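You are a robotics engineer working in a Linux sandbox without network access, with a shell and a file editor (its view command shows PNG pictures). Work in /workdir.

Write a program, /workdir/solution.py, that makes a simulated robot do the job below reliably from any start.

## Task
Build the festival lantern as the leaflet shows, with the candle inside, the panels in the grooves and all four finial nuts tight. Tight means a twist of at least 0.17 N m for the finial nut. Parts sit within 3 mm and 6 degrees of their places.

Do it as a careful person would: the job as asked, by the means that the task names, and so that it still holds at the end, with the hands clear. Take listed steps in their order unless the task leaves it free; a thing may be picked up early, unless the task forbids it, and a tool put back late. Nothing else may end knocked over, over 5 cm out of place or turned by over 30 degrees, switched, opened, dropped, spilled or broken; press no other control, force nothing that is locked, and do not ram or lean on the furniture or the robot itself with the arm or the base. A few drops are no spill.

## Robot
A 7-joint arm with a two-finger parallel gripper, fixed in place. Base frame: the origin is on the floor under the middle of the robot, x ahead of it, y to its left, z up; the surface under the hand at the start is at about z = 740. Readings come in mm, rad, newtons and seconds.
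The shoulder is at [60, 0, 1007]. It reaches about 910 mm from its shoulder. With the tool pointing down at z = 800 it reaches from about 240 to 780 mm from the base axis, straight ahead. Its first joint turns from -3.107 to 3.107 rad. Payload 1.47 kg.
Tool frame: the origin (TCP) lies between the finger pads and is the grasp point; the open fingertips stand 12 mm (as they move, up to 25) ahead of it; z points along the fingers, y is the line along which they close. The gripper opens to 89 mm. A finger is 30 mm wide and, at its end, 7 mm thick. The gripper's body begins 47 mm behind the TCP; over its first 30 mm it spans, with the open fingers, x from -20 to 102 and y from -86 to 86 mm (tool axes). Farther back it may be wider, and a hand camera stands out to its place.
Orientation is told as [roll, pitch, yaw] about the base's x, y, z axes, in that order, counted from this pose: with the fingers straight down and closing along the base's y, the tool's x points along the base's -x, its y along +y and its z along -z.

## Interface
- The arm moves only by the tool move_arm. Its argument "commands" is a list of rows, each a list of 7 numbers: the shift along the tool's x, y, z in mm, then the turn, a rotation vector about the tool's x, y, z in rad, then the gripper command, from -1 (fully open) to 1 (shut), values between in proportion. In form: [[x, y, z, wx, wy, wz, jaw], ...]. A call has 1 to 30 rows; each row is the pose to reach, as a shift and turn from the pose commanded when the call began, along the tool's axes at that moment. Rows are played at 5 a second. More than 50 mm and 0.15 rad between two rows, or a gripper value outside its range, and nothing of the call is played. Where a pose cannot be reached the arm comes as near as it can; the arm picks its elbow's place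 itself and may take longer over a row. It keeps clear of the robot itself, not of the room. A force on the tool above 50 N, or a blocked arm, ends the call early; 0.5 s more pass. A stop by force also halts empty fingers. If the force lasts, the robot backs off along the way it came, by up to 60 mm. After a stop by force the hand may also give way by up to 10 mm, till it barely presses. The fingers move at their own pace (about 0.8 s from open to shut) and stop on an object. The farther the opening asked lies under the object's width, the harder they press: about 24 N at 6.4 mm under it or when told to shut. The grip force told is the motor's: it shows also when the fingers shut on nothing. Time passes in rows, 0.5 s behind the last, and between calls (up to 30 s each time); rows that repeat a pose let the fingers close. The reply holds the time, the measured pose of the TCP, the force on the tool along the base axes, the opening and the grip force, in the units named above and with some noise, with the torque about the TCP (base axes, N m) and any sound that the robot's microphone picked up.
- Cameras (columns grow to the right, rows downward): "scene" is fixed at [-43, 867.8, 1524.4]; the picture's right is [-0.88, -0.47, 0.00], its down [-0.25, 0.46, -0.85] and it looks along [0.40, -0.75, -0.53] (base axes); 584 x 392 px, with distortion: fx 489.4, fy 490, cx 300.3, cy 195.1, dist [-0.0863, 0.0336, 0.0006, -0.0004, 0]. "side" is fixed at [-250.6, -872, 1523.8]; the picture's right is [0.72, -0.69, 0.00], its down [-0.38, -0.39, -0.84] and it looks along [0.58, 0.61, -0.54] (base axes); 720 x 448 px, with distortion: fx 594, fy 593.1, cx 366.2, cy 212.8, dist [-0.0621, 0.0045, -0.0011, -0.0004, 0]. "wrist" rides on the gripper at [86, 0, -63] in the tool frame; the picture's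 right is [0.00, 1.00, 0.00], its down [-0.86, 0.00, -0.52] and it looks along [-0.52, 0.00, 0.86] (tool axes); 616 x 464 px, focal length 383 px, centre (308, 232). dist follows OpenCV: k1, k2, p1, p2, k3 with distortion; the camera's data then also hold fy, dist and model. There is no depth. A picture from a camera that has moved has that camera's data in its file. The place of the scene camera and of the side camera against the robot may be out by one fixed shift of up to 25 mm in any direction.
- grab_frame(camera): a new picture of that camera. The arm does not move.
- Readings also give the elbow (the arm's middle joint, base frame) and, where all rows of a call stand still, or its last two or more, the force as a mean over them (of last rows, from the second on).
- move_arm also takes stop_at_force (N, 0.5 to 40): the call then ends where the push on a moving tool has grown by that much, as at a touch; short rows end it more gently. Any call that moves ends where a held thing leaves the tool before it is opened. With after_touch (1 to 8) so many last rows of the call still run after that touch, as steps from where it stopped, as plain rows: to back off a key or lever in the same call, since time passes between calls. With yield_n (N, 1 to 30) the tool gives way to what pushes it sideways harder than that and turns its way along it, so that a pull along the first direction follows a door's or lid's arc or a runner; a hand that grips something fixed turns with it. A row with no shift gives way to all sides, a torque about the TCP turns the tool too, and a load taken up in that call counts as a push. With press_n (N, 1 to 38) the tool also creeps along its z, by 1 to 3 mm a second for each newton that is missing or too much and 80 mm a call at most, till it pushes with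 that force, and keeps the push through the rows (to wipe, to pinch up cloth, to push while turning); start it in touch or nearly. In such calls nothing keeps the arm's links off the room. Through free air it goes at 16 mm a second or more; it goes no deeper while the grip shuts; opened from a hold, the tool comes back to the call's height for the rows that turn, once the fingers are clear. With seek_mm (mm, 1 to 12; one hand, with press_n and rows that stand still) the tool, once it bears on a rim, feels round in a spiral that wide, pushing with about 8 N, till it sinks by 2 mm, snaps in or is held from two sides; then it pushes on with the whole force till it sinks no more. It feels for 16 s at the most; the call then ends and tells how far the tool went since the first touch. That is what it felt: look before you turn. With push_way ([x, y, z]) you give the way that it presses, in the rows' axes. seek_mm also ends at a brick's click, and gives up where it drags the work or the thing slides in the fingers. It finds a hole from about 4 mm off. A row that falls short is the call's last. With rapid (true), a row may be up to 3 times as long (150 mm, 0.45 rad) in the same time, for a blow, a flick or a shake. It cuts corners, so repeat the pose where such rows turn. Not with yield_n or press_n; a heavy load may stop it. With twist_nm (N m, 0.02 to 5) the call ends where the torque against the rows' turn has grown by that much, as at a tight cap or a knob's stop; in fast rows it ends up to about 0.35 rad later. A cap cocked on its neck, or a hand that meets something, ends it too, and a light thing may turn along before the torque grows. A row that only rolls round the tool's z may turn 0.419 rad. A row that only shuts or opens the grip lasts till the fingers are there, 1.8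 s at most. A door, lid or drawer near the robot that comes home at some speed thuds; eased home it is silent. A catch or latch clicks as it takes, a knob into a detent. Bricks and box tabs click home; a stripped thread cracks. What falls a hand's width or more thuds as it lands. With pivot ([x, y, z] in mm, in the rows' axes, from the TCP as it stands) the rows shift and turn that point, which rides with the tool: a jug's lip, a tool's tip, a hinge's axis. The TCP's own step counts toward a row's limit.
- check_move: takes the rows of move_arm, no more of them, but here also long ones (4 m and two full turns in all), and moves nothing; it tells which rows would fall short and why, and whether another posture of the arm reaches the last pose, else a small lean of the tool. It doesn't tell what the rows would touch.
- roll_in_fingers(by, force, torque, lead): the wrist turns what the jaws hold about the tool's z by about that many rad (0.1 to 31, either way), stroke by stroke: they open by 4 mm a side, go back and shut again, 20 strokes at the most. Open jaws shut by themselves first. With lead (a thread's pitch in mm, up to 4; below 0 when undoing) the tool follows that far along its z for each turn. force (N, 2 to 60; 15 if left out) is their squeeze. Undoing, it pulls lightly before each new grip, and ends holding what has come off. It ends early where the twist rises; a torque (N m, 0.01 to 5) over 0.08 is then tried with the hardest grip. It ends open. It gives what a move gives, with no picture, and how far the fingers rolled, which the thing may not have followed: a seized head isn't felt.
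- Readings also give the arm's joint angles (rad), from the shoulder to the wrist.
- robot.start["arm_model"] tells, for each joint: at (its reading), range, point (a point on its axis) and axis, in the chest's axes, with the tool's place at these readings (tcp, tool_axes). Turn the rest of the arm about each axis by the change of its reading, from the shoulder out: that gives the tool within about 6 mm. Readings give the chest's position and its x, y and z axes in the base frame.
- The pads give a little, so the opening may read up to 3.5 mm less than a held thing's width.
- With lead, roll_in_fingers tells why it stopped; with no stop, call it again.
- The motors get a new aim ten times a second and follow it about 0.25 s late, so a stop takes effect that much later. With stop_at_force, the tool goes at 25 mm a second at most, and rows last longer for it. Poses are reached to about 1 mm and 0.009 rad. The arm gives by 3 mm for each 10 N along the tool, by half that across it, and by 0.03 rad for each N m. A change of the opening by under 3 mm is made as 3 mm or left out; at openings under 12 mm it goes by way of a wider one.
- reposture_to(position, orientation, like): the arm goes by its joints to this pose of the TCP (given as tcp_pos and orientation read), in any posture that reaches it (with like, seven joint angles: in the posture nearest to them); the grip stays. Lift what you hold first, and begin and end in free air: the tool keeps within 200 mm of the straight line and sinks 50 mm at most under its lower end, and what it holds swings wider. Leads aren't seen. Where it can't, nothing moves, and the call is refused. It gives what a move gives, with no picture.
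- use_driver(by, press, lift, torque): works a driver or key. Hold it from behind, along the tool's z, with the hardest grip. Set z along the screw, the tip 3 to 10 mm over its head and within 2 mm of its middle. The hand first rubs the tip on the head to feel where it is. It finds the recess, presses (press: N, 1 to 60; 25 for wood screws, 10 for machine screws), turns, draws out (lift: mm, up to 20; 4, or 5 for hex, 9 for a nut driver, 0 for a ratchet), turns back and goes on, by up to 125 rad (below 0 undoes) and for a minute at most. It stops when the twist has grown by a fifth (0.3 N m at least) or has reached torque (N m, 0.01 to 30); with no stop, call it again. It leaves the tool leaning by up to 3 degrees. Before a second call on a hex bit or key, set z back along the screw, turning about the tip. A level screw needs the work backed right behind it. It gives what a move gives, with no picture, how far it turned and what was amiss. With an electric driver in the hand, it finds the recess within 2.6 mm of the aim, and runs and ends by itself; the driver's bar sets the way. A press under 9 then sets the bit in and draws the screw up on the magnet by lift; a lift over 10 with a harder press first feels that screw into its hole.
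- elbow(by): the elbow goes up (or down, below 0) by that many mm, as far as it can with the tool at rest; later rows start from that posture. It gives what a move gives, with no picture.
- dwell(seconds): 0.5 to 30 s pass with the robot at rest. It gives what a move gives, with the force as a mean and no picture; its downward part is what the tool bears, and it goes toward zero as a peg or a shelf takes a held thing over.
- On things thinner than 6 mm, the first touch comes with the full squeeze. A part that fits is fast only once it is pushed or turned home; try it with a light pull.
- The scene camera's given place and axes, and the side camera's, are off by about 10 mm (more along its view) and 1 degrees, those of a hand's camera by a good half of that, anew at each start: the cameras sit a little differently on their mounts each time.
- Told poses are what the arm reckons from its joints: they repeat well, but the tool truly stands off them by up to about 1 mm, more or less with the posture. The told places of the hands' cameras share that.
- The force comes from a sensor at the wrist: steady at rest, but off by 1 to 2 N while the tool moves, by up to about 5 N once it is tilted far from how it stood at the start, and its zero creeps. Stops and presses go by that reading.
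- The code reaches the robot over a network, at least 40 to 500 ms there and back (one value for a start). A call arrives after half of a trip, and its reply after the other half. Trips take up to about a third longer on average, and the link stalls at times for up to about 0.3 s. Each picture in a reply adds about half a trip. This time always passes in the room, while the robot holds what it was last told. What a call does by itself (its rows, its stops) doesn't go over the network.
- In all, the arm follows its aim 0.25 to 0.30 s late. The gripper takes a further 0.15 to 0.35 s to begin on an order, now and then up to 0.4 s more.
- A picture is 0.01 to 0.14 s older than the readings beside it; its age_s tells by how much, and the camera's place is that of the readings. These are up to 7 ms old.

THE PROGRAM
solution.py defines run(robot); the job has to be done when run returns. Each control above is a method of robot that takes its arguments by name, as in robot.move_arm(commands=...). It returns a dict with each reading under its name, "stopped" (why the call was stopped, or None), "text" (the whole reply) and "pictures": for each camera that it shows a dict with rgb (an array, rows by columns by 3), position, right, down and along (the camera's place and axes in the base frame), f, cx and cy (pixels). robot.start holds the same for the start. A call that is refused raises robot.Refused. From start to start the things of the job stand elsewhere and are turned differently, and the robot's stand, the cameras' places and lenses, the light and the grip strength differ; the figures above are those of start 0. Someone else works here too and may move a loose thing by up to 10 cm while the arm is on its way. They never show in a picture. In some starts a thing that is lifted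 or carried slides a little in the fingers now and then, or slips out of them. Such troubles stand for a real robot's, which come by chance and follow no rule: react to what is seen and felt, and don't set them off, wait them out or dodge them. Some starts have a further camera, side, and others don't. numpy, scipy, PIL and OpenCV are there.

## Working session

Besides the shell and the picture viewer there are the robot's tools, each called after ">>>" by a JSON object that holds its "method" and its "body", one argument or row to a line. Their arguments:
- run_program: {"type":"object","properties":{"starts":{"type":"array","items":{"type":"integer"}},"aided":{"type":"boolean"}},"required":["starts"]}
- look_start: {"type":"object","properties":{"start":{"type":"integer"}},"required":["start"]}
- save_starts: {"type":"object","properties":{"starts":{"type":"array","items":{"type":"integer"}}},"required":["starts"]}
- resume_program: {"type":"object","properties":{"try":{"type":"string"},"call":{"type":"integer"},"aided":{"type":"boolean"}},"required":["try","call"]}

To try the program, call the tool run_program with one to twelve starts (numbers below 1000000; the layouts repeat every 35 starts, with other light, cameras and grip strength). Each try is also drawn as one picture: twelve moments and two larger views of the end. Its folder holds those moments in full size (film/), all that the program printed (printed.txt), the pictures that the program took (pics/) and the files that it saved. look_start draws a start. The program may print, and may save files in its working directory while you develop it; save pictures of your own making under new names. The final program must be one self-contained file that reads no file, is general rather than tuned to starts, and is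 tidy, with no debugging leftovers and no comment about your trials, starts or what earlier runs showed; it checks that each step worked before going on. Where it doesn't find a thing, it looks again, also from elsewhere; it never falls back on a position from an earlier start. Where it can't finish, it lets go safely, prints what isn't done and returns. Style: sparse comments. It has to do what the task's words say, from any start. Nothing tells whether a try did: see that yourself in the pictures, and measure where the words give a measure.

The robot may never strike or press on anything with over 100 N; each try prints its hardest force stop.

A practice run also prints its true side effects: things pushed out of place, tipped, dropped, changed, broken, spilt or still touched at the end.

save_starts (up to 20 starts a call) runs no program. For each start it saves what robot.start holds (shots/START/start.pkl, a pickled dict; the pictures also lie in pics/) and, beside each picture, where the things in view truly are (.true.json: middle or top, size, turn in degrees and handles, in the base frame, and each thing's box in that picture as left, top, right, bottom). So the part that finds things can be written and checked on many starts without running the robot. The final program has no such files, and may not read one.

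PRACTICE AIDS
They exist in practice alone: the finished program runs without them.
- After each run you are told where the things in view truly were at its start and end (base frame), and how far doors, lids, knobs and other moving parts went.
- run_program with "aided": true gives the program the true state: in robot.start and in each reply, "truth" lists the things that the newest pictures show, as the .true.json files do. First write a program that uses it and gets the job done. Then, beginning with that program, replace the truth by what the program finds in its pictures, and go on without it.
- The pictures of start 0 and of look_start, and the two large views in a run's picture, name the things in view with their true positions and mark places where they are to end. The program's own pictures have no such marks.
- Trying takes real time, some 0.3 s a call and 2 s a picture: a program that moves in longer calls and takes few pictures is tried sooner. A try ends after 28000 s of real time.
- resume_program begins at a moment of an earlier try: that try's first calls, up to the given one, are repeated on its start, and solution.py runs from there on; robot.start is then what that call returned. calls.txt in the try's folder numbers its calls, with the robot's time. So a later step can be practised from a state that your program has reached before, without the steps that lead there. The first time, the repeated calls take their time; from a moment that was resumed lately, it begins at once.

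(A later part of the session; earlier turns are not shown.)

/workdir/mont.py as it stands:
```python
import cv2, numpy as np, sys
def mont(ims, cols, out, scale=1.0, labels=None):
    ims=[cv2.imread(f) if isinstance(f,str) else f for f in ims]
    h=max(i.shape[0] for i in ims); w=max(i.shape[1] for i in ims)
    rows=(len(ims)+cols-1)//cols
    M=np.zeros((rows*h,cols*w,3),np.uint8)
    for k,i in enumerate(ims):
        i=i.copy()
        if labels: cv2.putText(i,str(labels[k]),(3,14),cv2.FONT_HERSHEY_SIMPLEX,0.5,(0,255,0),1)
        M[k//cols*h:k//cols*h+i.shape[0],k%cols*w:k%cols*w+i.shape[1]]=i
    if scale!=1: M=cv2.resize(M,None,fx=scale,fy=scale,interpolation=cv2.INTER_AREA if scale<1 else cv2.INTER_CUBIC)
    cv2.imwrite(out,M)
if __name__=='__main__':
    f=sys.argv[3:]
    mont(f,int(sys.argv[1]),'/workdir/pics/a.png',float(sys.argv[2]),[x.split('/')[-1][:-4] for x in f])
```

```bash
cd /workdir && cat dev/p4.py dev/p5.py
```

```text
# ---------------------------------------------------------------- the arm

HOME_AXES = np.diag([-1.0, 1.0, -1.0])
CAMERA_AT, CAMERA_LOOKS = np.array([87.0, 0, -63.5]), np.array([-0.517, 0, 0.856])
WIDEST = 88.8
EASY_REACH = 680.0


class Setback(Exception):
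    """A step did not work out; the message says how."""


class Chain:
    """The arm's kinematics, with the elbow kept up."""

    def __init__(self, start):
        model, chest = start["arm_model"], np.array(start["chest position"])
        self.at, self.range = np.array(model["at"]), np.array(model["range"])
        self.points = np.array(model["point"]) + chest
        self.axes = np.array(model["axis"]) / np.linalg.norm(model["axis"], axis=1)[:, None]
        self.tool = pose(model["tcp"] + chest, Rotation.from_matrix(np.array(model["tool_axes"]).T).as_rotvec())

    def forward(self, q):
        T, points, axes = np.eye(4), np.zeros((7, 3)), np.zeros((7, 3))
        for i, R in enumerate(Rotation.from_rotvec(self.axes * (q - self.at)[:, None]).as_matrix()):
            points[i], axes[i] = apply(T, self.points[i]), T[:3, :3] @ self.axes[i]
            T[:3, 3] += T[:3, :3] @ (self.points[i] - R @ self.points[i])
            T[:3, :3] = T[:3, :3] @ R
        return T @ self.tool, points, axes

    def joints(self, T):
        """Joint angles for a tool pose, well inside their ranges, or None."""
        flange = T[:3, 3] - 247 * T[:3, 2]
        if np.linalg.norm(flange - SHOULDER) > 722:
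            return None
        az = azimuth(flange)
        q, free = np.array([az, 0, 0, 1.8, 0, 1.3, wrap(az - yaw_of(T))]), [0, 1, 3, 4, 5, 6]
        for _ in range(25):
            now, points, axes = self.forward(q)
            e = np.r_[T[:3, 3] - now[:3, 3], 300 * cv2.Rodrigues(T[:3, :3] @ now[:3, :3].T)[0][:, 0]]
            if np.abs(e).max() < 0.2:
                q[6] = wrap(q[6])
                inside = np.all(q > self.range[:, 0] + 0.12) and np.all(q < self.range[:, 1] - 0.12)
                return q if inside and q[3] > 0.68 and abs(q[4]) < 1.6 and q[5] > 0.12 else None
            J = np.vstack([np.cross(axes, now[:3, 3] - points).T, 300 * axes.T])[:, free]
            step = np.linalg.solve(J.T @ J + 25 * np.eye(6), J.T @ e)
            q[free] += step * min(1, 0.5 / np.abs(step).max())
        return None


def hand_boxes(gap):
    """The hand as boxes in the tool frame, mirrored in y: rows of x0, x1, y0, y1, z0, z1."""
    y, tip = gap / 2, fingertip(gap)
    return np.array([[-15, 15, y, y + 7, tip - 16, tip], [-15, 15, y, y + 13, tip - 45, tip - 16],
                     [-17, 17, y, y + 24, -60, tip - 42], [-12, 12, 0, 60 + 0.3 * gap, -105, -47],
                     [-28, 28, 0, 54, -110, -47], [-40, 40, 0, 54, -300, -110], [-60, -35, 0, 22, -155, -98],
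                     [68, 106, 0, 18, -85, -46], [35, 80, 0, 8, -125, -70]], float)


def distance_to_boxes(points, boxes):
    if not len(points):
        return np.inf
    P = np.c_[points[:, 0], np.abs(points[:, 1]), points[:, 2]][:, None]
    out = np.maximum(boxes[:, 0::2] - P, P - boxes[:, 1::2])
    return np.where(out.max(2) > 0, np.linalg.norm(np.maximum(out, 0), axis=2), out.max(2)).min()


def between(A, B, t):
    return A @ pose(t * (inv(A) @ B)[:3, 3], t * rotvec(inv(A) @ B))


def stepped(A, B, step):
    D = inv(A) @ B
    n = int(max(np.linalg.norm(D[:3, 3]) / step, np.linalg.norm(rotvec(D)) / 0.12) - 1e-6) + 1
    return [between(A, B, k / n) for k in range(1, n + 1)]


def mismatch(A, B):
    D = inv(A) @ B
    return np.linalg.norm(np.r_[D[:3, 3], 100 * rotvec(D)])


class Arm:
    """The robot's controls. T is the measured tool pose, aim the commanded one."""

    def __init__(self, robot):
        self.robot, self.chain, self.jaw = robot, Chain(robot.start), -1.0
        self.read(robot.start)
        self.aim = self.T

    def read(self, reply):
        self.reply = reply
        self.T = np.eye(4)
        self.T[:3, :3] = Rotation.from_euler("xyz", reply["orientation"]).as_matrix() @ HOME_AXES
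        self.T[:3, 3] = reply["tcp_pos"]
        self.q, self.gap = np.array(reply["joint angles"]), reply["finger_gap"]
        self.force = np.array(reply["wrist_force"])
        return reply["stopped"]

    @property
    def p(self):
        return self.T[:3, 3]

    def play(self, path, **options):
        """Moves through a list of poses. Gives the reason if it was stopped."""
        steps = [inv(self.aim) @ T for T in path]
        rows = [[*map(float, D[:3, 3]), *map(float, rotvec(D)), self.jaw] for D in steps]
        stopped = self.read(self.robot.move_arm(commands=rows, **options))
        if stopped:
            way = [between(A, B, t) for A, B in zip([self.aim] + path, path) for t in np.linspace(0, 1, 9)]
            near = min(way, key=lambda T: mismatch(T, self.T))
            self.aim = near if mismatch(near, self.T) < 1.5 else self.T
        else:
            self.aim = path[-1]
        return stopped

    def follow(self, path, step=45.0, rest=0, **options):
        """Straight from pose to pose, at most `step` mm a row, then `rest` still rows."""
        rows = [T for A, B in zip([self.aim] + path, path) for T in stepped(A, B, step)] + path[-1:] * rest
        for k in range(0, len(rows), 30):
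            stopped = self.play(rows[k:k + 30], **options)
            if stopped:
                return stopped

    def swing(self, T):
        angles = Rotation.from_matrix(T[:3, :3] @ HOME_AXES).as_euler("xyz")
        stopped = self.read(self.robot.reposture_to(position=T[:3, 3].tolist(), orientation=angles.tolist(),
                                                    like=self.chain.joints(T).tolist()))
        self.aim = self.T if stopped else T
        return stopped

    def open(self, gap):
        jaw = float(np.clip(1 - 2 * gap / WIDEST, -1, 1))
        if jaw != self.jaw:
            self.jaw = jaw
            self.play([self.aim] * 2)

    def roll(self, angle, **options):
        stopped = self.read(self.robot.roll_in_fingers(by=angle, **options))
        self.aim, self.jaw = self.T, 1 - 2 * self.gap / WIDEST
        return stopped


# ---------------------------------------------------------------- the table and what stands on it

@dataclass(frozen=True)
class Handling:
    point: float    # height at which the pads take the part
    width: float
    grips: int      # ways round it that the fingers can close
    repeats: int    # turns in which it fits its seat
    entry: float    # how far it slides down into that seat
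    top: float
    probe: float    # the opening at which the fingertips bear on its top
    rests: tuple = (0.0,)


HANDLING = {
    "base": Handling(31.5, 47.5, 4, 4, 0, ROD_TOP, 0),
    "candle": Handling(33, 38, 24, 24, 6.5, 48, 22),
    "post": Handling(83, 19.5, 4, 1, 119, POST_HEIGHT, 12),
    "panel": Handling(77.5, 3, 2, 2, 95, PANEL_HEIGHT, 0),
    "roof": Handling(38, 22.5, 24, 4, 19, 55, 0),
    "nut": Handling(11, 24, 24, 24, 7.3, 24, 0, NUT_RESTS),
}
THREAD = 6.2
SEATS = {
    "candle": [flat(0, 0, 22)],
    "post": [C @ flat(0, 0, 22, np.pi) for C in CORNERS],
    "panel": [flat(0, 0, 0, k * QUARTER) @ flat(0, ROD_AT, 27) for k in range(4)],
    "roof": [flat(0, 0, 122)],
    "nut": [lifted(C, 127.5) for C in CORNERS],
}
CHEEKS = box(-31, 31, -8, 8, 0, 14)
BODIES = {
    "base": [PLINTH] + [c for c, _ in RODS],
    "candle": [c for c, _ in CANDLE],
    "post": [c for c, _ in POST],
    "panel": [c for c, _ in PANEL],
    "roof": [ROOF_PLATE[0][0], np.vstack([slab(36, 36), slab(14, 14, flat(0, 0, 22))]), lathe((11, 20), (11, 55), n=12)],
    "nut": [lathe((7, 0), (12, 4), (12, 14.5), (2, 24), n=12)],
    "post rack": [box(-60, 60, -60, 60, 0, BOARD)] + [apply(S, lathe((2.5, 0), (2.5, 18), n=6)) for S in POST_SEATS],
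    "panel rack": [box(-50, 50, -95, 95, 0, BOARD)] + [apply(S, CHEEKS) for S in PANEL_SEATS],
    "nut board": [box(-25, 25, -100, 100, 0, BOARD)] + [lathe((2, 10), (2, 21), at=(0, y), n=6) for y in (-75, -25, 25, 75)],
    "leaflet": [np.vstack([box(-212, 212, -2, 165, 0, 0), box(-212, 212, 156, 162, 275, 275)])],
}
CLOUDS = {kind: surface(bodies, 12 if kind == "leaflet" else 5) for kind, bodies in BODIES.items()}
BOARDS = ("post rack", "panel rack", "nut board")
SPARE = 19.0


@dataclass(eq=False)
class Thing:
    kind: str
    T: np.ndarray

    @property
    def cloud(self):
        return apply(self.T, CLOUDS[self.kind])

    @property
    def bodies(self):
        return [apply(self.T, corners) for corners in BODIES[self.kind]]

    @property
    def middle(self):
        return apply(self.T, (0, 0, HANDLING[self.kind].point))


@dataclass
class Plan:
    """The tool's poses where it takes a part and where it lets go, and the part's pose there."""
    take: np.ndarray
    leave: np.ndarray
    place: np.ndarray


def bounds(kind):
    low, high = CLOUDS[kind].min(0), CLOUDS[kind].max(0)
    return np.array([[low[0], high[0], 0, high[1], low[2], high[2]]])


def lowest(T, gap):
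    corners = np.vstack([box(x0, x1, -y1, y1, z0, z1) for x0, x1, _, y1, z0, z1 in hand_boxes(gap)])
    return apply(T, corners)[:, 2].min()


def room(cloud, T, boxes):
    """The distance from boxes at a pose to a cloud, up to 100."""
    P = apply(inv(T), cloud)
    low, high = boxes[:, 0::2].min(0) - 100, boxes[:, 1::2].max(0) + 100
    low[1] = -high[1]
    return min(100, distance_to_boxes(P[((P > low) & (P < high)).all(1)], boxes))


class World:
    """What is known to be on the table, and the ways for the hand that follow from it."""

    def __init__(self, chain):
        self.chain, self.base, self.loose, self.ground = chain, None, [], None
        self.fitted = {kind: [] for kind in SEATS}

    def vacant(self, kind):
        return [k for k in range(len(SEATS[kind])) if k not in self.fitted[kind]]

    def lantern(self):
        if self.base is None:
            return []
        return [self.base] + [Thing(kind, self.base.T @ SEATS[kind][k]) for kind in SEATS for k in self.fitted[kind]]

    def others(self, part=None):
        return [t for t in self.lantern() + self.loose if t is not part]

    def cloud(self, without=None):
        return np.vstack([np.zeros((0, 3))] + [t.cloud for t in self.others(without)])

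    def take_stock(self, views):
        """Finds all the loose things anew."""
        self.loose = []

        def find(kind, least, count=1):
            hidden = [X for t in self.others() if kind != "nut" or t.kind not in BOARDS for X in t.bodies]
            places = spot(views, PLANS[kind], count, res=4 if kind == "leaflet" else 3, hidden=hidden)
            self.loose += [Thing(kind, T) for score, T in places if score > least]
            return self.loose[-1].T if places[0][0] > least else None

        def fill(rack, kind, seats, material, points, judge):
            for S in seats if rack is not None else ():
                seen = np.array([v.levels(material, apply(rack @ S, points)[None]).mean() for v in views])
                if not np.isfinite(seen).any() or judge(seen) > 0.33:
                    self.loose.append(Thing(kind, rack @ S))

        find("leaflet", 0.55)
        if self.vacant("roof"):
            find("roof", 0.55)
        posts, _, panels = find("post rack", 0.5), find("nut board", 0.6), find("panel rack", 0.3)
        if self.vacant("post"):
            fill(posts, "post", POST_SEATS, "dark", lathe((8, 1), n=8), np.nanmin)
        if self.vacant("panel"):
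            fill(panels, "panel", PANEL_SEATS, "red", box(-30, 30, 0, 0, 80, 86), np.nanmedian)
        if self.vacant("candle"):
            find("candle", 0.45)
        if self.vacant("nut"):
            find("nut", 0.35, len(self.vacant("nut")))

    def measure(self, part, views, known=False):
        """A part's pose from close views, or None if it isn't about where it was thought to be."""
        near = [t for t in self.others(part) if apart(t.T, part.T) < 180]
        if part.kind == "nut":
            score, T = spot(views, PLANS["nut"], near=Thing("nut", pose(part.middle)).T, within=30, res=1.5)[0]
            if score < 0.35:
                return None
            if known:
                middle = fit(views, BALL, pose(apply(part.T, NUT_MIDDLE)), ROUND, reaches=(14, 8, 5, 5))[0]
                return nudged(part.T, middle[:3, 3] - apply(part.T, NUT_MIDDLE))
            T, score = nut_pose(views, T)
            return T if score > 6 else None
        shape, leeway = {"candle": (CANDLE, ROUND), "post": (POST_TOP, ROUND), "roof": (ROOF, ON_TABLE),
                         "panel": (PANEL, (30, 30, 0, 0.01, 0.01, 0.1)), "base": (BASE, ON_TABLE)}[part.kind]
        hidden = [] if part.kind == "post" else [X for t in near if t.kind not in BOARDS + ("leaflet",) for X in t.bodies]
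        if part.kind == "panel":
            hidden.append(apply(part.T, CHEEKS))
        T, share, _ = best_fit(views, shape, part.T, leeway, hidden)
        if share < 0.55:
            return None
        if part.kind == "post" and not known:
            T = groove_side(views, T, np.radians(np.arange(0, 360, 4)))[0]
        return T

    def lantern_shape(self):
        """What shows best of the lantern as far as it is built, in the base's frame."""
        if self.fitted["roof"]:
            return [(apply(SEATS["roof"][0], corners), material) for corners, material in ROOF_PLATE]
        parts = [(apply(SEATS[kind][k], corners), None if kind == "candle" else "dark")
                 for kind in ("candle", "post", "panel") for k in self.fitted[kind] for corners in BODIES[kind]]
        return parts + ([(PLINTH, "dark")] + RODS if self.fitted["post"] else BASE)

    def climb(self, T, height):
        """Poses from T up to a height, drawn in as far as the arm's reach demands; None if that fails."""
        path = [T]
        while T[2, 3] < height - 0.01:
            T = lifted(T, min(25, height - T[2, 3]))
            a = azimuth(T[:3, 3])
            inward = np.sign(450 - radius(T[:3, 3])) * np.array([np.cos(a), np.sin(a), 0])
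            T = next((U for U in (nudged(T, d * inward) for d in range(0, 41, 5)) if self.chain.joints(U) is not None), None)
            if T is None:
                return None
            path.append(T)
        return path

    def route(self, A, q, B, gaps, held, grip):
        """The ways up from A and down to B, at the lowest height where the swing between them is clear."""
        cloud = self.cloud(held)

        def clearance(T, gap):
            hand = room(cloud, T, hand_boxes(gap))
            return hand if held is None else min(hand, room(cloud, T @ inv(grip), bounds(held.kind)))

        def bottom(T):
            return min(lowest(T, gaps[1]), np.inf if held is None else Thing(held.kind, T @ inv(grip)).cloud[:, 2].min())

        least = [min(15, clearance(T, gap) - 3) for T, gap in zip((A, B), gaps)]
        for level in TABLE + np.array([125, 170, 215, 260, 310]):
            ways = [self.climb(T, T[2, 3] + level - bottom(T)) for T in (A, B)]
            if None in ways:
                continue
            start, end = (self.chain.joints(way[-1]) for way in ways)
            if end is None:
                continue
            start = q if start is None or len(ways[0]) == 1 else start
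            swing = [self.chain.forward(start + t * (end - start))[0] for t in np.linspace(0, 1, 16)]
            if (all(clearance(T, max(gaps)) > 22 and bottom(T) > TABLE + 115 for T in swing)
                    and all(clearance(T, gap) > need for way, gap, need in zip(ways, gaps, least) for T in way)):
                return ways[0][1:], ways[1][::-1]
        raise Setback("there is no clear way for the hand")

    def viewpoint(self, cloud, target, heading, distance):
        """A tool pose that points at a target from about that far, or None."""
        for back, lean in itertools.product((0, 50, 100), (0, 0.2, 0.4, 0.6, 0.8)):
            T = leaned(downward(target, heading), lean) @ pose((0, 0, -distance - back))
            if self.chain.joints(lifted(T, 20)) is not None and self.chain.joints(T) is not None:
                if room(cloud, T, hand_boxes(WIDEST)) > 30:
                    return T

    def viewpoints(self, target, headings, distance):
        """Two tool poses from which the camera sees a point from different sides."""
        cloud, found = self.cloud(), []
        beyond = cloud[(np.linalg.norm(cloud - target, axis=1) > 45) & (cloud[:, 2] > target[2] + 10)] - target
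        for heading in headings:
            T = self.viewpoint(cloud, target, heading, distance)
            if T is not None:
                sight = apply(T, CAMERA_AT) - target
                blocked = (np.linalg.norm(np.cross(beyond, sight), axis=1) < 18 * np.linalg.norm(sight)).any()
                found.append((2 * blocked + np.linalg.norm(sight) / 100 + 0.2 * abs(wrap(heading - azimuth(target))), heading, T))
        if len(found) < 2:
            raise Setback("the camera can't get a view")
        pair = min(itertools.combinations(found, 2), key=lambda f: f[0][0] + f[1][0] + abs(abs(wrap(f[0][1] - f[1][1])) - QUARTER))
        return [T for _, _, T in pair]

    def strain(self, cloud, T, gap, rise):
        """How awkward it is for the hand to stand at T and to rise from there."""
        q = self.chain.joints(T)
        if q is None or self.chain.joints(lifted(T, rise)) is None:
            return np.inf
        clear = min(room(cloud, lifted(T, h), hand_boxes(gap)) for h in (0, 15, 30, 60))
        return np.inf if clear < 1.5 else max(0, 15 / clear - 1) + 0.3 * (q[6] / np.pi) ** 2

    def grips(self, part, pitch):
        """Tool poses that take a part with the fingers closing level, pitched from straight down."""
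        h, gap = HANDLING[part.kind], HANDLING[part.kind].width
        pad = (-np.clip(12 * np.sin(pitch), -7, 7), 0, fingertip(gap) - 8)
        floor = part.cloud[:, 2].min() + 2.5
        for a in np.arange(h.grips) * 2 * np.pi / h.grips:
            closing = part.T[:3, :3] @ (np.sin(a), -np.cos(a), 0)
            if abs(closing[2]) < 0.1:
                T = downward(part.middle, np.arctan2(closing[0], -closing[1])) @ pose(w=(0, pitch, 0)) @ inv(pose(pad))
                short = floor - min(lowest(T, gap), lowest(T, gap + SPARE))
                if short < 5:
                    yield lifted(T, max(0, short))

    def plan(self, part, places, entry, steepest=60):
        """The easiest grip that serves both where the part is and at one of the places, or None."""
        cloud, gap = self.cloud(part), HANDLING[part.kind].width + SPARE
        best, least = None, np.inf
        for degrees in sorted(range(-steepest, steepest + 1, 10), key=abs):
            if abs(degrees) / 10 >= least:
                break
            takes = [(abs(degrees) / 10 + self.strain(cloud, T, gap, 30), T) for T in self.grips(part, np.radians(degrees))]
            for cost, take in sorted(takes, key=lambda t: t[0])[:6]:
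                if cost >= least:
                    break
                for place in places:
                    leave = place @ inv(part.T) @ take
                    short = max(0, TABLE + 1.5 - min(lowest(leave, gap), lowest(leave, gap - SPARE)))
                    if short < 9 and leave[2, 2] < -0.45:
                        total = cost + short / 3 + self.strain(cloud, lifted(leave, short), gap - 4, entry + 15)
                        if total < least:
                            best, least = Plan(take, leave, place), total
        return best

    def into_seat(self, part, seats):
        h = HANDLING[part.kind]
        raised = THREAD if part.kind == "nut" else 0
        places = [self.base.T @ SEATS[part.kind][k] @ flat(0, 0, raised, 2 * np.pi * j / h.repeats)
                  for k in seats for j in range(h.repeats)]
        return self.plan(part, places, h.entry, 0 if part.kind == "nut" else 50) if tilt_of(part.T) < 0.2 else None

    def free_spots(self, part):
        """Roomy places in easy reach, amid the things on the table."""
        cloud, spots = self.cloud(part), []
        for r, a in itertools.product(range(340, 621, 40), np.arange(-1.6, 2.2, 0.07)):
            p = np.array([SHOULDER[0] + r * np.cos(a), r * np.sin(a), TABLE])
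            if (self.ground[:, :2] @ p[:2] + self.ground[:, 2]).max() < -30:
                spots.append((np.linalg.norm(cloud - p, axis=1).min(), p))
        chosen = []
        for clear, p in sorted(spots, key=lambda s: -s[0]):
            if clear > 45 and len(chosen) < 4 and all(np.linalg.norm(p - other) > 70 for other in chosen):
                chosen.append(p)
        return chosen

    def onto_table(self, part):
        """A way to set a part down in easy reach, as nearly upright as one grip allows."""
        spots = self.free_spots(part)
        for rest in (r for r in HANDLING[part.kind].rests if r < tilt_of(part.T) + 0.2):
            tipped = pose(w=(0, rest, 0))
            tipped = lifted(tipped, -Thing(part.kind, tipped).cloud[:, 2].min())
            turns = np.pi + np.array([0, -0.6, 0.6]) if rest else np.arange(12) * np.pi / 6
            plan = self.plan(part, [flat(*p, azimuth(p) + turn) @ tipped for p in spots for turn in turns], 15)
            if plan:
                return plan

    def within_reach(self):
        """The nearest pose of the base, by a clear slide, at which an upright hand reaches all the rods."""
        cloud = self.cloud(self.base)
        moves = itertools.product(range(-180, 181, 12), range(-180, 181, 12), (0, -0.25, 0.25, -0.5, 0.5))
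        for x, y, turn in sorted(moves, key=lambda m: np.hypot(m[0], m[1]) + 60 * abs(m[2])):
            goal = nudged(self.base.T, (x, y, 0), (0, 0, turn))
            if max(radius((goal @ C)[:3, 3]) for C in CORNERS) < EASY_REACH - 12 and room(cloud, goal, bounds("base")) > 20:
                least = min(12, room(cloud, self.base.T, bounds("base")) - 3)
                if all(room(cloud, T, bounds("base")) > least for T in stepped(self.base.T, goal, 15)):
                    return goal
        raise Setback("there is no room to draw the base nearer")
```

```bash
cd /workdir && cat dev/p6.py dev/dbg.py dev/off.py dev/xc.py dev/x7.py
```

```text
# ---------------------------------------------------------------- the job

SEARCH = np.vstack([np.zeros(3), lathe((1.3, 0), n=6), lathe((2.6, 0), n=12)])
VIEW_DISTANCE = {"candle": 110, "post": 90, "panel": 90, "roof": 110, "nut": 125, "base": 80}
TIGHTEN, TIGHT = 0.22, 0.2
PITCH = 1.0
TRIES = 7


class Job:
    def __init__(self, robot):
        self.robot, self.arm = robot, Arm(robot)
        self.world = World(self.arm.chain)
        self.eye, self.calibrated, self.rounds, self.misses = None, False, 0, 0
        self.held = self.grip = None
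        self.bias, self.tight = np.zeros(3), set()

    # moving and looking

    def check_hold(self):
        if self.held and abs(self.arm.gap - HANDLING[self.held.kind].width) > min(4, HANDLING[self.held.kind].width / 2):
            kind, self.held = self.held.kind, None
            raise Setback(f"the {kind} has left the fingers")

    def expect_free(self, stopped):
        self.check_hold()
        if stopped:
            raise Setback(f"a move was {stopped}")

    def travel(self, T, gap=WIDEST):
        """Up, over and down to T. An empty hand opens to `gap` on the way."""
        arm = self.arm
        up, down = self.world.route(arm.aim, arm.q, T, (arm.gap, arm.gap if self.held else gap), self.held, self.grip)
        self.expect_free(arm.follow(up, step=30))
        if not self.held:
            arm.open(gap)
        if mismatch(arm.aim, down[0]) > 1:
            self.expect_free(arm.swing(down[0]))
        self.expect_free(arm.follow(down, step=12, rest=1, **({"stop_at_force": 8} if len(down) > 1 else {})))

    def snap(self):
        return self.robot.grab_frame(camera="wrist")["pictures"]["wrist"], self.arm.T, self.arm.gap

    def look(self, T=None):
        if T is not None:
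            self.travel(T)
        picture, tool, gap = self.snap()
        return View(picture, self.eye, tool, gap)

    def survey(self):
        """Looks over the whole table, from other places each time, and finds everything on it."""
        ring, offset = ((520, 0), (420, 12), (580, 6), (470, -7))[self.rounds % 4]
        self.rounds += 1
        angles, shots = np.radians(np.arange(-55, 96, 25) + offset), []
        for a in angles[::1 if azimuth(self.arm.p) < angles.mean() else -1]:
            self.travel(leaned(downward([SHOULDER[0] + ring * np.cos(a), ring * np.sin(a), TABLE + 440], a), 0.54))
            shots.append(self.snap())
        self.eye = self.eye or Eye([picture["rgb"] for picture, _, _ in shots])
        views = [View(picture, self.eye, tool, gap) for picture, tool, gap in shots]
        if self.calibrated:
            self.find_lantern(views)
        else:
            self.find_base(views)
        self.world.take_stock(views)
        if self.world.ground is None:
            self.world.ground = ConvexHull(self.world.cloud()[:, :2]).equations

    def find_base(self, views):
        """Finds the bare base, and corrects the camera's place by views all round it."""
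        world = self.world
        score, T = max((spot([v], PLANS["base"])[0] for v in views), key=lambda found: found[0])
        if score < 0.15:
            raise Setback("the base isn't to be seen")
        world.base = Thing("base", T)
        world.take_stock(views)
        places = [world.viewpoint(world.cloud(), T[:3, 3] + 30 * UP, azimuth(T[:3, 3]) + turn, 180) for turn in (-2.4, -0.8, 0.8, 2.4)]
        world.base.T, share = calibrate(self.eye, views + [self.look(P) for P in places if P is not None], T)
        self.calibrated = share > 0.6
        if not self.calibrated:
            self.eye.fix = np.eye(4)
            raise Setback("the views of the base don't agree")

    def fit_lantern(self, views, T):
        hidden = [X for t in self.world.loose if t.kind in SEATS and t is not self.held and apart(t.T, T) < 250 for X in t.bodies]
        if self.held:
            hidden += [X for v in views for X in Thing(self.held.kind, v.tool @ inv(self.grip)).bodies]
        return best_fit(views, self.world.lantern_shape(), T, ON_TABLE, hidden)

    def find_lantern(self, views):
        """Follows the lantern if it has been moved."""
        world = self.world
        T, share, _ = self.fit_lantern(views, world.base.T)
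        if share > 0.5 and apart(T, world.base.T) < 3:
            return
        guess = spot(views, PLANS["base"], near=world.base.T, within=200, res=2.0)[0][1]
        T, share, _ = max((self.fit_lantern(views, guess @ flat(0, 0, 0, k * QUARTER)) for k in range(4)), key=lambda f: f[2])
        if share < 0.4:
            raise Setback("the lantern isn't to be seen")
        world.base.T = T

    def check_lantern(self):
        """Makes sure from where the hand is that the lantern stands as thought. Gives how it has moved."""
        world = self.world
        T, share, _ = self.fit_lantern([self.look()], world.base.T)
        if share < 0.4:
            raise Setback("the lantern isn't where it was")
        moved = T @ inv(world.base.T)
        if max(apart(T @ C, world.base.T @ C) for C in CORNERS) < 1.8:
            return np.eye(4)
        world.base.T = T
        return moved

    def examine(self, part):
        top = apply(part.T, (0, 0, HANDLING[part.kind].top))
        headings = yaw_of(part.T) + QUARTER * np.arange(4) if part.kind == "panel" else azimuth(top) + np.arange(-3, 4) * np.pi / 4
        T = self.world.measure(part, [self.look(P) for P in self.world.viewpoints(top, headings, VIEW_DISTANCE[part.kind])])
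        if T is None:
            raise Setback(f"the {part.kind} isn't where it was")
        part.T = T

    # handling

    def take(self, part, T):
        arm, width = self.arm, HANDLING[part.kind].width
        way = self.world.climb(T, T[2, 3] + (125 if part.kind == "base" else 65))
        if way is None:
            raise Setback(f"the {part.kind} is out of reach")
        self.travel(way[-1], width + SPARE)
        seen = self.world.measure(part, [self.look()], known=True)
        if seen is None or apart(seen, part.T) > 4:
            raise Setback(f"the {part.kind} has moved")
        self.expect_free(arm.follow(way[::-1], step=4, stop_at_force=5))
        arm.open(0)
        if abs(arm.gap - width) > min(3.5, width / 2):
            arm.open(width + SPARE)
            raise Setback(f"the fingers didn't get the {part.kind}")
        self.held, self.grip = part, inv(part.T) @ T

    def release(self):
        self.arm.open(HANDLING[self.held.kind].width + SPARE - 4)
        self.held = None

    def lower(self, T, marks, depth):
        """Straight down to `depth` under T, slowly near the marked heights. True if it met something."""
        heights, h = [], self.arm.aim[2, 3] - T[2, 3]
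        while h > -depth:
            h -= 1.5 if any(-5 < h - mark < 11 for mark in marks) else 5
            heights.append(h)
        stopped = self.arm.follow([lifted(T, h) for h in heights], stop_at_force=6)
        self.check_hold()
        return bool(stopped)

    def feel_in(self, T, entry):
        """Lowers the held part until the tool is at T, trying all round till it goes in. Gives how short it stays."""
        arm = self.arm
        for offset in SEARCH:
            aim, height = nudged(T, self.bias + offset), arm.aim[2, 3] - T[2, 3] + 3
            self.expect_free(arm.follow([lifted(arm.aim, 3), lifted(aim, height)], step=10))
            if not self.lower(aim, (entry, 0), 5):
                raise Setback(f"the {self.held.kind} found no seat")
            if arm.p[2] - T[2, 3] < 5.5:
                self.bias = self.bias + offset / 2
                return arm.p[2] - T[2, 3]
        raise Setback(f"the {self.held.kind} doesn't go in")

    def height_of(self, part, heading):
        """Feels with the fingertips how far a part's top stands above where it should."""
        arm, h = self.arm, HANDLING[part.kind]
        T = downward(apply(part.T, (0, 0, h.top + fingertip(h.probe))) + self.bias, heading)
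        self.expect_free(arm.follow([lifted(arm.aim, T[2, 3] + 14 - arm.aim[2, 3]), lifted(T, 14)], step=15))
        arm.open(h.probe)
        return arm.p[2] - T[2, 3] if self.lower(T, (0,), 4) else -np.inf

    def set_down(self, plan):
        self.travel(lifted(plan.leave, 25))
        if not self.lower(plan.leave, (0,), 8):
            raise Setback(f"the {self.held.kind} found no table under it")
        self.held.T = plan.place
        self.release()

    def draw_near(self):
        """Slides the base toward the robot if an upright hand can't reach its farthest rod."""
        world = self.world
        if max(radius((world.base.T @ C)[:3, 3]) for C in CORNERS) < EASY_REACH:
            return
        plan = world.plan(world.base, [world.within_reach()], 0, 20)
        if plan is None:
            raise Setback("the base is out of reach")
        self.take(world.base, plan.take)
        stopped = self.arm.follow([plan.leave], step=8, rest=1, stop_at_force=20)
        world.base.T = self.arm.aim @ inv(self.grip)
        self.release()
        self.expect_free(stopped)
        self.examine(world.base)

    def install(self, kind):
        """Fetches one part and seats it in the lantern."""
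        arm, world, h = self.arm, self.world, HANDLING[kind]
        parts = sorted((t for t in world.loose if t.kind == kind), key=lambda t: radius(t.middle))
        if not parts:
            raise Setback(f"no {kind} is to be seen")
        part = parts[self.misses // 2 % len(parts)]
        for _ in range(5):
            self.examine(part)
            plan = world.into_seat(part, world.vacant(kind))
            if plan:
                break
            plan = world.onto_table(part) if kind != "panel" else None
            if plan is None:
                raise Setback(f"the hand finds no grip on the {kind}")
            self.take(part, plan.take)
            self.set_down(plan)
        else:
            raise Setback(f"the {kind} doesn't stay upright")
        seat = min(world.vacant(kind), key=lambda k: apart(world.base.T @ SEATS[kind][k], plan.place))
        self.take(part, plan.take)
        self.expect_free(arm.follow([lifted(arm.aim, 25)], step=8))
        self.travel(lifted(plan.leave, max(h.entry + 15, ROD_TOP + 12 + TABLE - plan.place[2, 3])))
        T = self.check_lantern() @ plan.leave
        short = self.feel_in(T, h.entry)
        self.release()
        world.loose.remove(part)
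        world.fitted[kind].append(seat)
        if kind == "nut":
            self.screw(seat)
        elif short > 1.5:
            excess = self.height_of(Thing(kind, world.base.T @ SEATS[kind][seat]), yaw_of(T))
            if abs(excess) > 2:
                raise Setback(f"the {kind} stands {excess:.0f} mm high")

    def screw(self, seat):
        """Runs the nut between the open fingers down its rod and tightens it."""
        arm, nut = self.arm, Thing("nut", self.world.base.T @ SEATS["nut"][seat])
        home = downward(apply(nut.T, (0, 0, 28)) + self.bias, azimuth(nut.middle))
        self.expect_free(arm.follow([lifted(home, THREAD)], step=10))
        for _ in range(5):
            if arm.roll(31, force=15, torque=TIGHTEN, lead=PITCH):
                break
            self.expect_free(arm.follow([lifted(home, max(1.5, arm.p[2] - home[2, 3]))], step=10))
        self.check_nut(seat)

    def check_nut(self, seat):
        """Tries a nut's twist and feels that it has come down onto the roof."""
        arm, nut = self.arm, Thing("nut", self.world.base.T @ SEATS["nut"][seat])
        home = downward(apply(nut.T, (0, 0, 28)) + self.bias, azimuth(nut.middle))
        self.expect_free(arm.follow([home], step=10))
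        arm.open(0)
        gripped = abs(arm.gap - HANDLING["nut"].width) < 3.5
        firm = gripped and arm.play([home @ flat(0, 0, 0, 0.02 * k) for k in range(1, 16)], twist_nm=TIGHT)
        arm.open(HANDLING["nut"].width + 12)
        if firm and abs(self.height_of(nut, azimuth(nut.middle))) < 2:
            self.tight.add(seat)
        else:
            raise Setback("the nut isn't tight")

    # the whole

    def persist(self, step, *arguments):
        """Does a step; after a setback, looks at everything again and tries anew."""
        for self.misses in range(TRIES):
            try:
                if self.misses:
                    self.recover()
                    self.survey()
                return step(*arguments)
            except (Setback, self.robot.Refused) as why:
                print(f"Setback: {why}")
        raise Setback(f"gave up after {TRIES} tries")

    def recover(self):
        if self.held:
            raise RuntimeError("held")

    def build(self):
        arm = self.arm
        arm.follow((self.world.climb(arm.aim, TABLE + 380) or [arm.aim]))
        self.persist(lambda: self.calibrated or self.survey())
        self.persist(self.draw_near)
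        for kind in SEATS:
            while self.world.vacant(kind):
                self.persist(self.install, kind)

    def step_back(self):
        arm = self.arm
        arm.follow(self.world.climb(arm.aim, TABLE + 300) or [arm.aim], step=25)
        arm.open(WIDEST)


def run(robot):
    job = Job(robot)
    try:
        job.build()
    except Setback as why:
        print(f"Not done: {why}")
    job.step_back()
import pickle, time as _time, traceback
np.set_printoptions(precision=1,suppress=True,linewidth=170)
_LOG=open('log.txt','w'); _SH=[]; _J=[None]
def L(*a):
    J=_J[0]; print(f"[{J.arm.reply['time_s']:.0f}s]",*a,file=_LOG,flush=True)
def ps(T): return f"({T[0,3]:.1f},{T[1,3]:.1f},{T[2,3]:.1f} y{np.degrees(yaw_of(T)):.1f} t{np.degrees(tilt_of(T)):.0f})" if T is not None else None
def _wrap(cls,name,before=None,after=None):
    f=getattr(cls,name)
    def g(self,*a,**k):
        if before: before(self,*a,**k)
        try: r=f(self,*a,**k)
        except Setback as e:
            if not getattr(e,'seen',0): e.seen=1; L('!! SETBACK in',name,e,ps(_J[0].arm.T),'gap',_J[0].arm.gap); _save()
            raise
        if after: after(self,r,*a,**k)
        return r
    setattr(cls,name,g)
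def _save():
    J=_J[0]; pickle.dump(dict(shots=_SH,fix=J.eye.fix if J.eye else None,grey=J.eye.grey if J.eye else None),open('shots.pkl','wb'))
def _state(J):
    W=J.world
    return dict(base=None if W.base is None else W.base.T.copy(),fitted={k:list(v) for k,v in W.fitted.items()},loose=[(t.kind,t.T.copy()) for t in W.loose],held=W.loose.index(J.held) if J.held in W.loose else None,grip=J.grip)
def _snap(J):
    r=J.robot.grab_frame(camera='wrist'); p=r['pictures']['wrist']
    q={k:v for k,v in p.items() if k!='rgb'}; q['png']=cv2.imencode('.png',p['rgb'])[1]
    who=[f.name for f in traceback.extract_stack() if f.name in('survey','find_base','examine','take','check_lantern','check_load')][-1:]
    _SH.append(dict(q,tool=J.arm.T.copy(),gap=J.arm.gap,name=who[0] if who else '?',state=_state(J),truth=r.get('truth'),t=J.arm.reply['time_s']))
    return p,J.arm.T,J.arm.gap
Job.snap=_snap
_wrap(Job,'__init__',after=lambda s,r,*a:_J.__setitem__(0,s))
_wrap(Job,'survey',after=lambda s,r:L('survey',len(_SH),'base',ps(s.world.base.T),[(t.kind,*t.T[:2,3].round().astype(int).tolist()) for t in s.world.loose]))
_wrap(Job,'find_base',after=lambda s,r,v:L('calibrated',s.eye.fix[:3,3],np.degrees(rotvec(s.eye.fix))))
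_wrap(Job,'examine',after=lambda s,r,p:L('examine',len(_SH),p.kind,ps(p.T)))
_wrap(Job,'take',after=lambda s,r,p,T:L('take',p.kind,ps(T),'gap',s.arm.gap,'grip',s.arm.reply['finger_force']))
_wrap(Job,'fit_lantern',after=lambda s,r,v,T:L('  lantern',len(_SH),ps(r[0]),f'd{apart(r[0],s.world.base.T):.1f} share {r[1]:.2f}/{r[2]}'))
_wrap(Job,'lower',after=lambda s,r,T,m,d:L('  lower',r,f'short {s.arm.p[2]-T[2,3]:.1f}',s.arm.p,s.arm.force,'gap',s.arm.gap))
_wrap(Job,'feel_in',after=lambda s,r,T,e:L('in',f'{r:.1f}','bias',s.bias))
_wrap(Job,'height_of',after=lambda s,r,*a:L('height',f'{r:.1f}'))
_wrap(Job,'set_down',after=lambda s,r,p:L('set down',ps(p.place)))
_wrap(Job,'travel'); _wrap(Job,'install'); _wrap(Job,'check_nut'); _wrap(Job,'draw_near'); _wrap(Job,'check_lantern')
_wrap(World,'measure',after=lambda s,r,p,v,**k:k and L('  recheck',len(_SH),ps(r),None if r is None else round(apart(r,p.T),1)))
_wrap(Arm,'roll',after=lambda s,r,*a,**k:L('roll',s.reply.get('fingers rolled'),s.p,r,s.reply.get('sound')))
def _play(s,r,path,**k):
    if 'twist_nm' in k: L('twist',r,s.reply['wrist_torque'],s.reply['finger_force'])
    elif r and 'force on the tool' not in r: L('stop:',r)
    if s.reply.get('sound'): L('sound',s.reply['sound'])
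_wrap(Arm,'play',after=_play)
_wrap(Arm,'swing',after=lambda s,r,T:(r or s.reply.get('sound')) and L('swing:',r,s.reply.get('sound')))
_run=run
def run(robot):
    t0=_time.time()
    try: _run(robot)
    except Exception: print(traceback.format_exc()[-600:]); L(traceback.format_exc())
    _save(); J=_J[0]
    print('END',{k:len(v) for k,v in J.world.fitted.items()},'tight',len(J.tight),f"{J.arm.reply['time_s']:.0f}s real {_time.time()-t0:.0f}s cpu {_time.process_time():.0f}")
import sys, pickle, json, os
sys.path.insert(0,'/workdir'); sys.path.insert(0,'/workdir/dev')
from mont import mont
for _p in ('p1','p2','p3','p4','p5','p6'):
    if os.path.exists(f'/workdir/dev/{_p}.py'): exec(compile(open(f'/workdir/dev/{_p}.py').read(),f'/workdir/dev/{_p}.py','exec'))
np.set_printoptions(precision=2,suppress=True,linewidth=170)
DS=(1,2,3,4,6,8,13,19,23,25,33,34)
def load(s,run='007'):
    S=pickle.load(open(f'/workdir/runs/{run}_start{s}/shots.pkl','rb'))
    eye=Eye([p['rgb'] for p in S[:7]]); V=[]
    for p in S:
        T=np.eye(4); T[:3,:3]=p['R']; T[:3,3]=p['tcp']
        v=View(p,eye,T,p.get('gap',88.8)); v.name=p['name']; V.append(v)
    return eye,V
def truth(s,name):
    out=[]
    for x in json.load(open(f'/workdir/shots/{s%35}/pics/000_scene.true.json'))['things']:
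        if x['name']==name: out.append(flat(x['centre'][0],x['centre'][1],x['foot_top_z'][0],np.radians(x['yaw'])))
    return out
def overlay(v,shape,T,hidden=(),scale=3,reach=2.5,pad=15,im=None):
    X,N,F,W=edge_points(v,shape,T,hidden,reach)
    uv=v.project(apply(T,X)); allp=v.project(apply(T,np.vstack([c for c,m in shape if m])))
    x0,y0=np.maximum(allp.min(0)-pad,0).astype(int); x1,y1=np.minimum(allp.max(0)+pad,[v.w,v.h]).astype(int)
    im=cv2.resize((v.rgb if im is None else im)[y0:y1,x0:x1,::-1],None,fx=scale,fy=scale,interpolation=cv2.INTER_CUBIC)
    e=misfit(v,T,(X,N,F,W))
    for u,w,r in zip(uv,W,e):
        cv2.circle(im,tuple(((u-[x0,y0]+.5)*scale*16-8).astype(int)),12,(0,255,0) if w>0.3 and abs(r)<1.2 else (255,0,255),-1,cv2.LINE_AA,4)
    return im
CAL=pickle.load(open('/workdir/dev/cal.pkl','rb')); ALL=pickle.load(open('/workdir/dev/all.pkl','rb'))
def tru(s,name):
    out=[]
    for x in ALL[s%35]:
        T=flat(x['centre'][0],x['centre'][1],x['foot_top_z'][0],np.radians(x['yaw']))
        if x['name']==name and all(apart(T,o)>6 for o in out): out.append(T)
    return out
import glob
def shots(run):
    D=pickle.load(open(glob.glob(f'/workdir/runs/{run}/shots.pkl')[0],'rb'))
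    eye=Eye.__new__(Eye); eye.fix,eye.grey=D['fix'],D['grey']; V=[]
    for p in D['shots']:
        p['rgb']=cv2.imdecode(p['png'],1); v=View(p,eye,p['tool'],p['gap']); v.name,v.state,v.truth,v.t=p['name'],p['state'],p['truth'],p['t']; V.append(v)
    return V
def world_at(v,s=0):
    W=World(Chain(pickle.load(open(f'/workdir/shots/{s%35}/start.pkl','rb')))); S=v.state
    W.base=Thing('base',S['base']); W.fitted={k:list(x) for k,x in S['fitted'].items()}; W.loose=[Thing(*t) for t in S['loose']]
    W.ground=ConvexHull(W.cloud()[:,:2]).equations
    return W
def ps(T): return f"({T[0,3]:.1f},{T[1,3]:.1f},{T[2,3]:.1f} y{np.degrees(yaw_of(T)):.1f} t{np.degrees(tilt_of(T)):.0f})" if T is not None else None
import pickle, os
np.set_printoptions(precision=2,suppress=True,linewidth=170)
class X:
    def __init__(s,robot,start=0):
        s.robot=robot
        s0=pickle.load(open(f'/workdir/shots/{start}/start.pkl','rb'))
        if 'tcp_pos' not in robot.start: robot.start.update(robot.dwell(seconds=0.5))
        for k in ('arm_model','chest position'): robot.start.setdefault(k,s0[k])
        s.A=Arm(robot); s.eye=Eye([s0['pictures']['wrist']['rgb']]); s.SH=[]; s.start=start
    def tr(s,n):
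        import json
        return [flat(*x['centre'][:2],x['foot_top_z'][0],np.radians(x['yaw'])) for x in json.load(open(f'/workdir/shots/{s.start}/pics/000_scene.true.json'))['things'] if x['name']==n]
    def look(s,name):
        A=s.A; r=s.robot.grab_frame(camera='wrist'); pic=r['pictures']['wrist']; v=View(pic,s.eye,A.T.copy(),A.gap); s.truth=r.get('truth')
        s.SH.append(dict(pic,tcp=A.p.copy(),R=A.T[:3,:3].copy(),name=name,gap=A.gap)); pickle.dump(s.SH,open('shots.pkl','wb')); return v
    def go(s,T):
        A=s.A
        if A.p[2]<1010: A.shift((0,0,1015-A.p[2]))
        U=T.copy(); U[2,3]=max(1015,T[2,3]); A.swing(U); A.line(T,rest=2)
    def st(s,t):
        A=s.A; print('   ',t,A.p,A.force,np.array(A.reply['wrist_torque']),A.gap,A.reply['finger_force'],(A.reply['stopped'] or '')[:40],A.reply.get('sound',''))
    def peck(s,T,depth,spacing=1.3,name=''):
        A=s.A
        pts=[(0,0)]+[(spacing*np.cos(a),spacing*np.sin(a)) for a in np.arange(6)*np.pi/3]+[(2*spacing*np.cos(a),2*spacing*np.sin(a)) for a in np.arange(12)*np.pi/6]
        for o in pts:
            U=nudged(T,(*o,0)); A.line(U,rest=1)
            if not A.line(nudged(U,(0,0,-depth)),step=1.5,stop_at_force=3): s.st(f'{name} in {o}'); return True
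            s.st(f'{name} stuck {np.round(o,1)}')
        return False
def run(robot):
    x=X(robot,1); A,look,st=x.A,x.look,x.st
    A.jaw=1.0
    def base():
        look('n'); return [(q['centre'],q['yaw'],q['tilt']) for q in x.truth if q['name']=='lantern base']
    st('start'); print(base()); T=A.aim; d=np.array([-.95,-.31,0])
    for k in range(1,7):
        A.follow([nudged(T,3*k*d)],step=1.5,rest=1); st(f'drag {3*k}')
    print(base())
    T=A.aim
    for k in range(1,5):
        A.follow([lifted(T,2*k)],step=1.5,rest=1); st(f'lift {2*k}')
    print(base())
    T=A.aim; A.follow([nudged(T,40*d)],step=4,rest=1); st('carry'); print(base())
```

>>> {"method": "resume_program", "body": {
  "try": "015_start1",
  "call": 41,
  "aided": true
}}

```text
start 1: the program ran to its end; ended at 90 s after 15 calls; force stops 0; side effects: lantern base is still touched; picture: runs/018_start1/film.png
truly, at the start (base frame, mm): lantern base middle [611.0, 446.0, 810.0], turned -116.0 degrees; electric candle middle [509.0, 282.0, 774.0], turned 59.0 degrees; lantern roof middle [462.0, 635.0, 767.0], turned -32.0 degrees; grooved post middle [280.0, 569.0, 802.0], turned -39.0 degrees; grooved post middle [335.0, 525.0, 802.0], turned 51.0 degrees; grooved post middle [236.0, 515.0, 802.0], turned 141.0 degrees; grooved post middle [291.0, 471.0, 802.0], turned -129.0 degrees; lantern panel middle [669.0, 172.0, 799.0], turned -17.0 degrees; lantern panel middle [684.0, 220.0, 799.0], turned -17.0 degrees; lantern panel middle [698.0, 268.0, 799.0], turned -17.0 degrees; lantern panel middle [712.0, 316.0, 799.0], turned -17.0 degrees; finial nut middle [783.0, 30.0, 750.0], turned 114.0 degrees; finial nut middle [515.0, 132.0, 752.0], turned -101.0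 degrees; finial nut middle [755.0, 13.0, 752.0], turned 3.0 degrees; finial nut middle [611.0, 69.0, 752.0], turned -72.0 degrees; post holder middle [286.0, 520.0, 755.0], turned -39.0 degrees
truly, at the end (base frame, mm): lantern base middle [557.0, 428.0, 818.0], turned -116.0 degrees; electric candle middle [509.0, 282.0, 774.0], turned 59.0 degrees; lantern roof middle [462.0, 635.0, 767.0], turned -32.0 degrees; grooved post middle [280.0, 569.0, 802.0], turned -39.0 degrees; grooved post middle [335.0, 525.0, 802.0], turned 51.0 degrees; grooved post middle [236.0, 515.0, 802.0], turned 141.0 degrees; grooved post middle [291.0, 471.0, 802.0], turned -129.0 degrees; lantern panel middle [669.0, 172.0, 799.0], turned -17.0 degrees; lantern panel middle [684.0, 220.0, 799.0], turned -17.0 degrees; lantern panel middle [698.0, 268.0, 799.0], turned -17.0 degrees; lantern panel middle [712.0, 316.0, 799.0], turned -17.0 degrees; finial nut middle [783.0, 30.0, 750.0], turned 114.0 degrees; finial nut middle [515.0, 132.0, 752.0], turned -101.0 degrees; finial nut middle [755.0, 13.0, 752.0], turned 3.0 degrees; finial nut middle [611.0, 69.0, 752.0], turned -72.0 degrees; panel holder middle [691.0, 245.0, 753.0], turned -17.0 degrees
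    start [611.7 446.  786.4] [-0.3  0.1 -0.1] [-0.06 -0.24 -0.14] 45.5 27.8  
[([612.0, 446.0, 810.0], -116.0, 0)]
    drag 3 [610.7 445.3 786.5] [ 5.4  2.4 -0.1] [ 0.17 -0.13  0.1 ] 45.5 27.8  
    drag 6 [608.1 444.  786.6] [ 5.6  1.5 -0.1] [0.14 0.   0.07] 45.5 27.5  
    drag 9 [605.2 442.8 786.8] [ 5.1  1.6 -0.1] [ 0.06 -0.27  0.01] 45.5 28.2  
    drag 12 [602.6 441.4 786.9] [5.5 2.3 0. ] [ 0.03 -0.19 -0.04] 45.5 27.4  
    drag 15 [599.9 440.3 786.8] [5.6 1.1 0. ] [0.12 0.03 0.02] 45.5 28.3  
    drag 18 [597.9 439.5 786.9] [ 5.3  0.6 -0.2] [0.14 0.09 0.08] 45.5 27.4  
[([598.0, 440.0, 810.0], -116.0, 0)]
    lift 2 [597.2 439.1 786.8] [ 5.5  1.5 -1.2] [ 0.03 -0.08  0.02] 45.5 27.8  
    lift 4 [595.8 438.8 787.1] [ 4.   0.6 -2.4] [ 0.06 -0.03  0.12] 45.5 27.4  
    lift 6 [594.8 438.5 787.5] [ 3.2  0.9 -4.9] [ 0.   -0.14 -0.04] 45.5 28.4  
    lift 8 [593.  439.  787.5] [ -0.2  -0.4 -10.8] [ 0.02 -0.07  0.  ] 45.5 27.6  
[([593.0, 440.0, 811.0], -116.0, 0)]
    carry [556.4 428.1 794.9] [ -0.3  -0.3 -12.6] [ 0.04 -0.04  0.  ] 45.5 27.8  
[([557.0, 428.0, 818.0], -116.0, 0)]
```

```bash
cd /workdir && cat runs/015_start1/log.txt | cut -c1-260; cat runs/015_start1/printed.txt | cut -c1-300; sed -n 36,50p runs/015_start1/calls.txt | cut -c1-400
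```

```text
[51s] calibrated [ 2.2 -1.2  6.1] [-0.3  0.  -0.4]
[51s] survey 11 base (611.3,446.0,740.0 y64.0 t0) [('leaflet', 754, 504), ('roof', 461, 633), ('post rack', 284, 519), ('nut board', 833, 153), ('panel rack', 689, 243), ('post', 291, 470), ('post', 235, 512), ('post', 333, 526), ('post', 277, 568), ('panel', 
[63s]   recheck 12 (611.2,445.8,740.0 y64.1 t0) 0.3
[74s] take base (611.3,446.0,786.4 y64.0 t180) gap 45.5 grip 27.6
[77s] !! SETBACK in draw_near a move was stopped in row 4: the force on the tool changed by as much as was asked; the commanded pose now lies on the row's line, as far along as the tool got (592.8,436.5,786.0 y63.7 t180) gap 62.9
[99s]   lantern 19 (594.6,439.7,739.6 y63.6 t0) d3.7 share 0.98/676
[99s]   lantern 19 (594.4,439.6,740.0 y63.6 t0) d3.5 share 0.98/682
[99s]   lantern 19 (594.4,439.6,740.0 y153.6 t0) d3.5 share 0.98/682
[99s]   lantern 19 (594.4,439.6,740.0 y-116.4 t0) d3.5 share 0.98/682
[99s]   lantern 19 (594.4,439.6,740.0 y-26.4 t0) d3.5 share 0.98/682
[99s] survey 19 base (594.4,439.6,740.0 y63.6 t0) [('roof', 461, 633), ('post rack', 284, 519), ('panel rack', 689, 246), ('post', 291, 470), ('post', 235, 512), ('post', 333, 526), ('post', 277, 568), ('panel', 711, 318), ('panel', 696, 270), ('panel', 682, 2
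[113s]   recheck 20 (594.1,439.3,740.0 y63.7 t0) 0.4
[123s] take base (594.4,439.6,786.4 y63.6 t180) gap 45.5 grip 28.0
[141s] !! SETBACK in examine the base isn't where it was (510.7,403.2,961.1 y41.8 t180) gap 88.7
Setback: a move was stopped in row 4: the force on the tool changed by as much as was asked; the commanded pose now lies on the row's line, as far along as the tool got
Setback: the base isn't where it was
Not done: gave up after 2 tries
END {'candle': 0, 'post': 0, 'panel': 0, 'roof': 0, 'nut': 0} tight 0 143s real 143s cpu 24
36 61.8 s reposture_to
37 62.8 s move_arm
38 62.8 s grab_frame
39 69.6 s move_arm
40 71.4 s move_arm
41 73.7 s move_arm
42 75.5 s move_arm
43 77.3 s move_arm
44 78.7 s move_arm
45 80.1 s move_arm
46 82.6 s reposture_to
47 83.6 s move_arm
48 83.6 s grab_frame
49 85.1 s reposture_to
50 86.1 s move_arm
```

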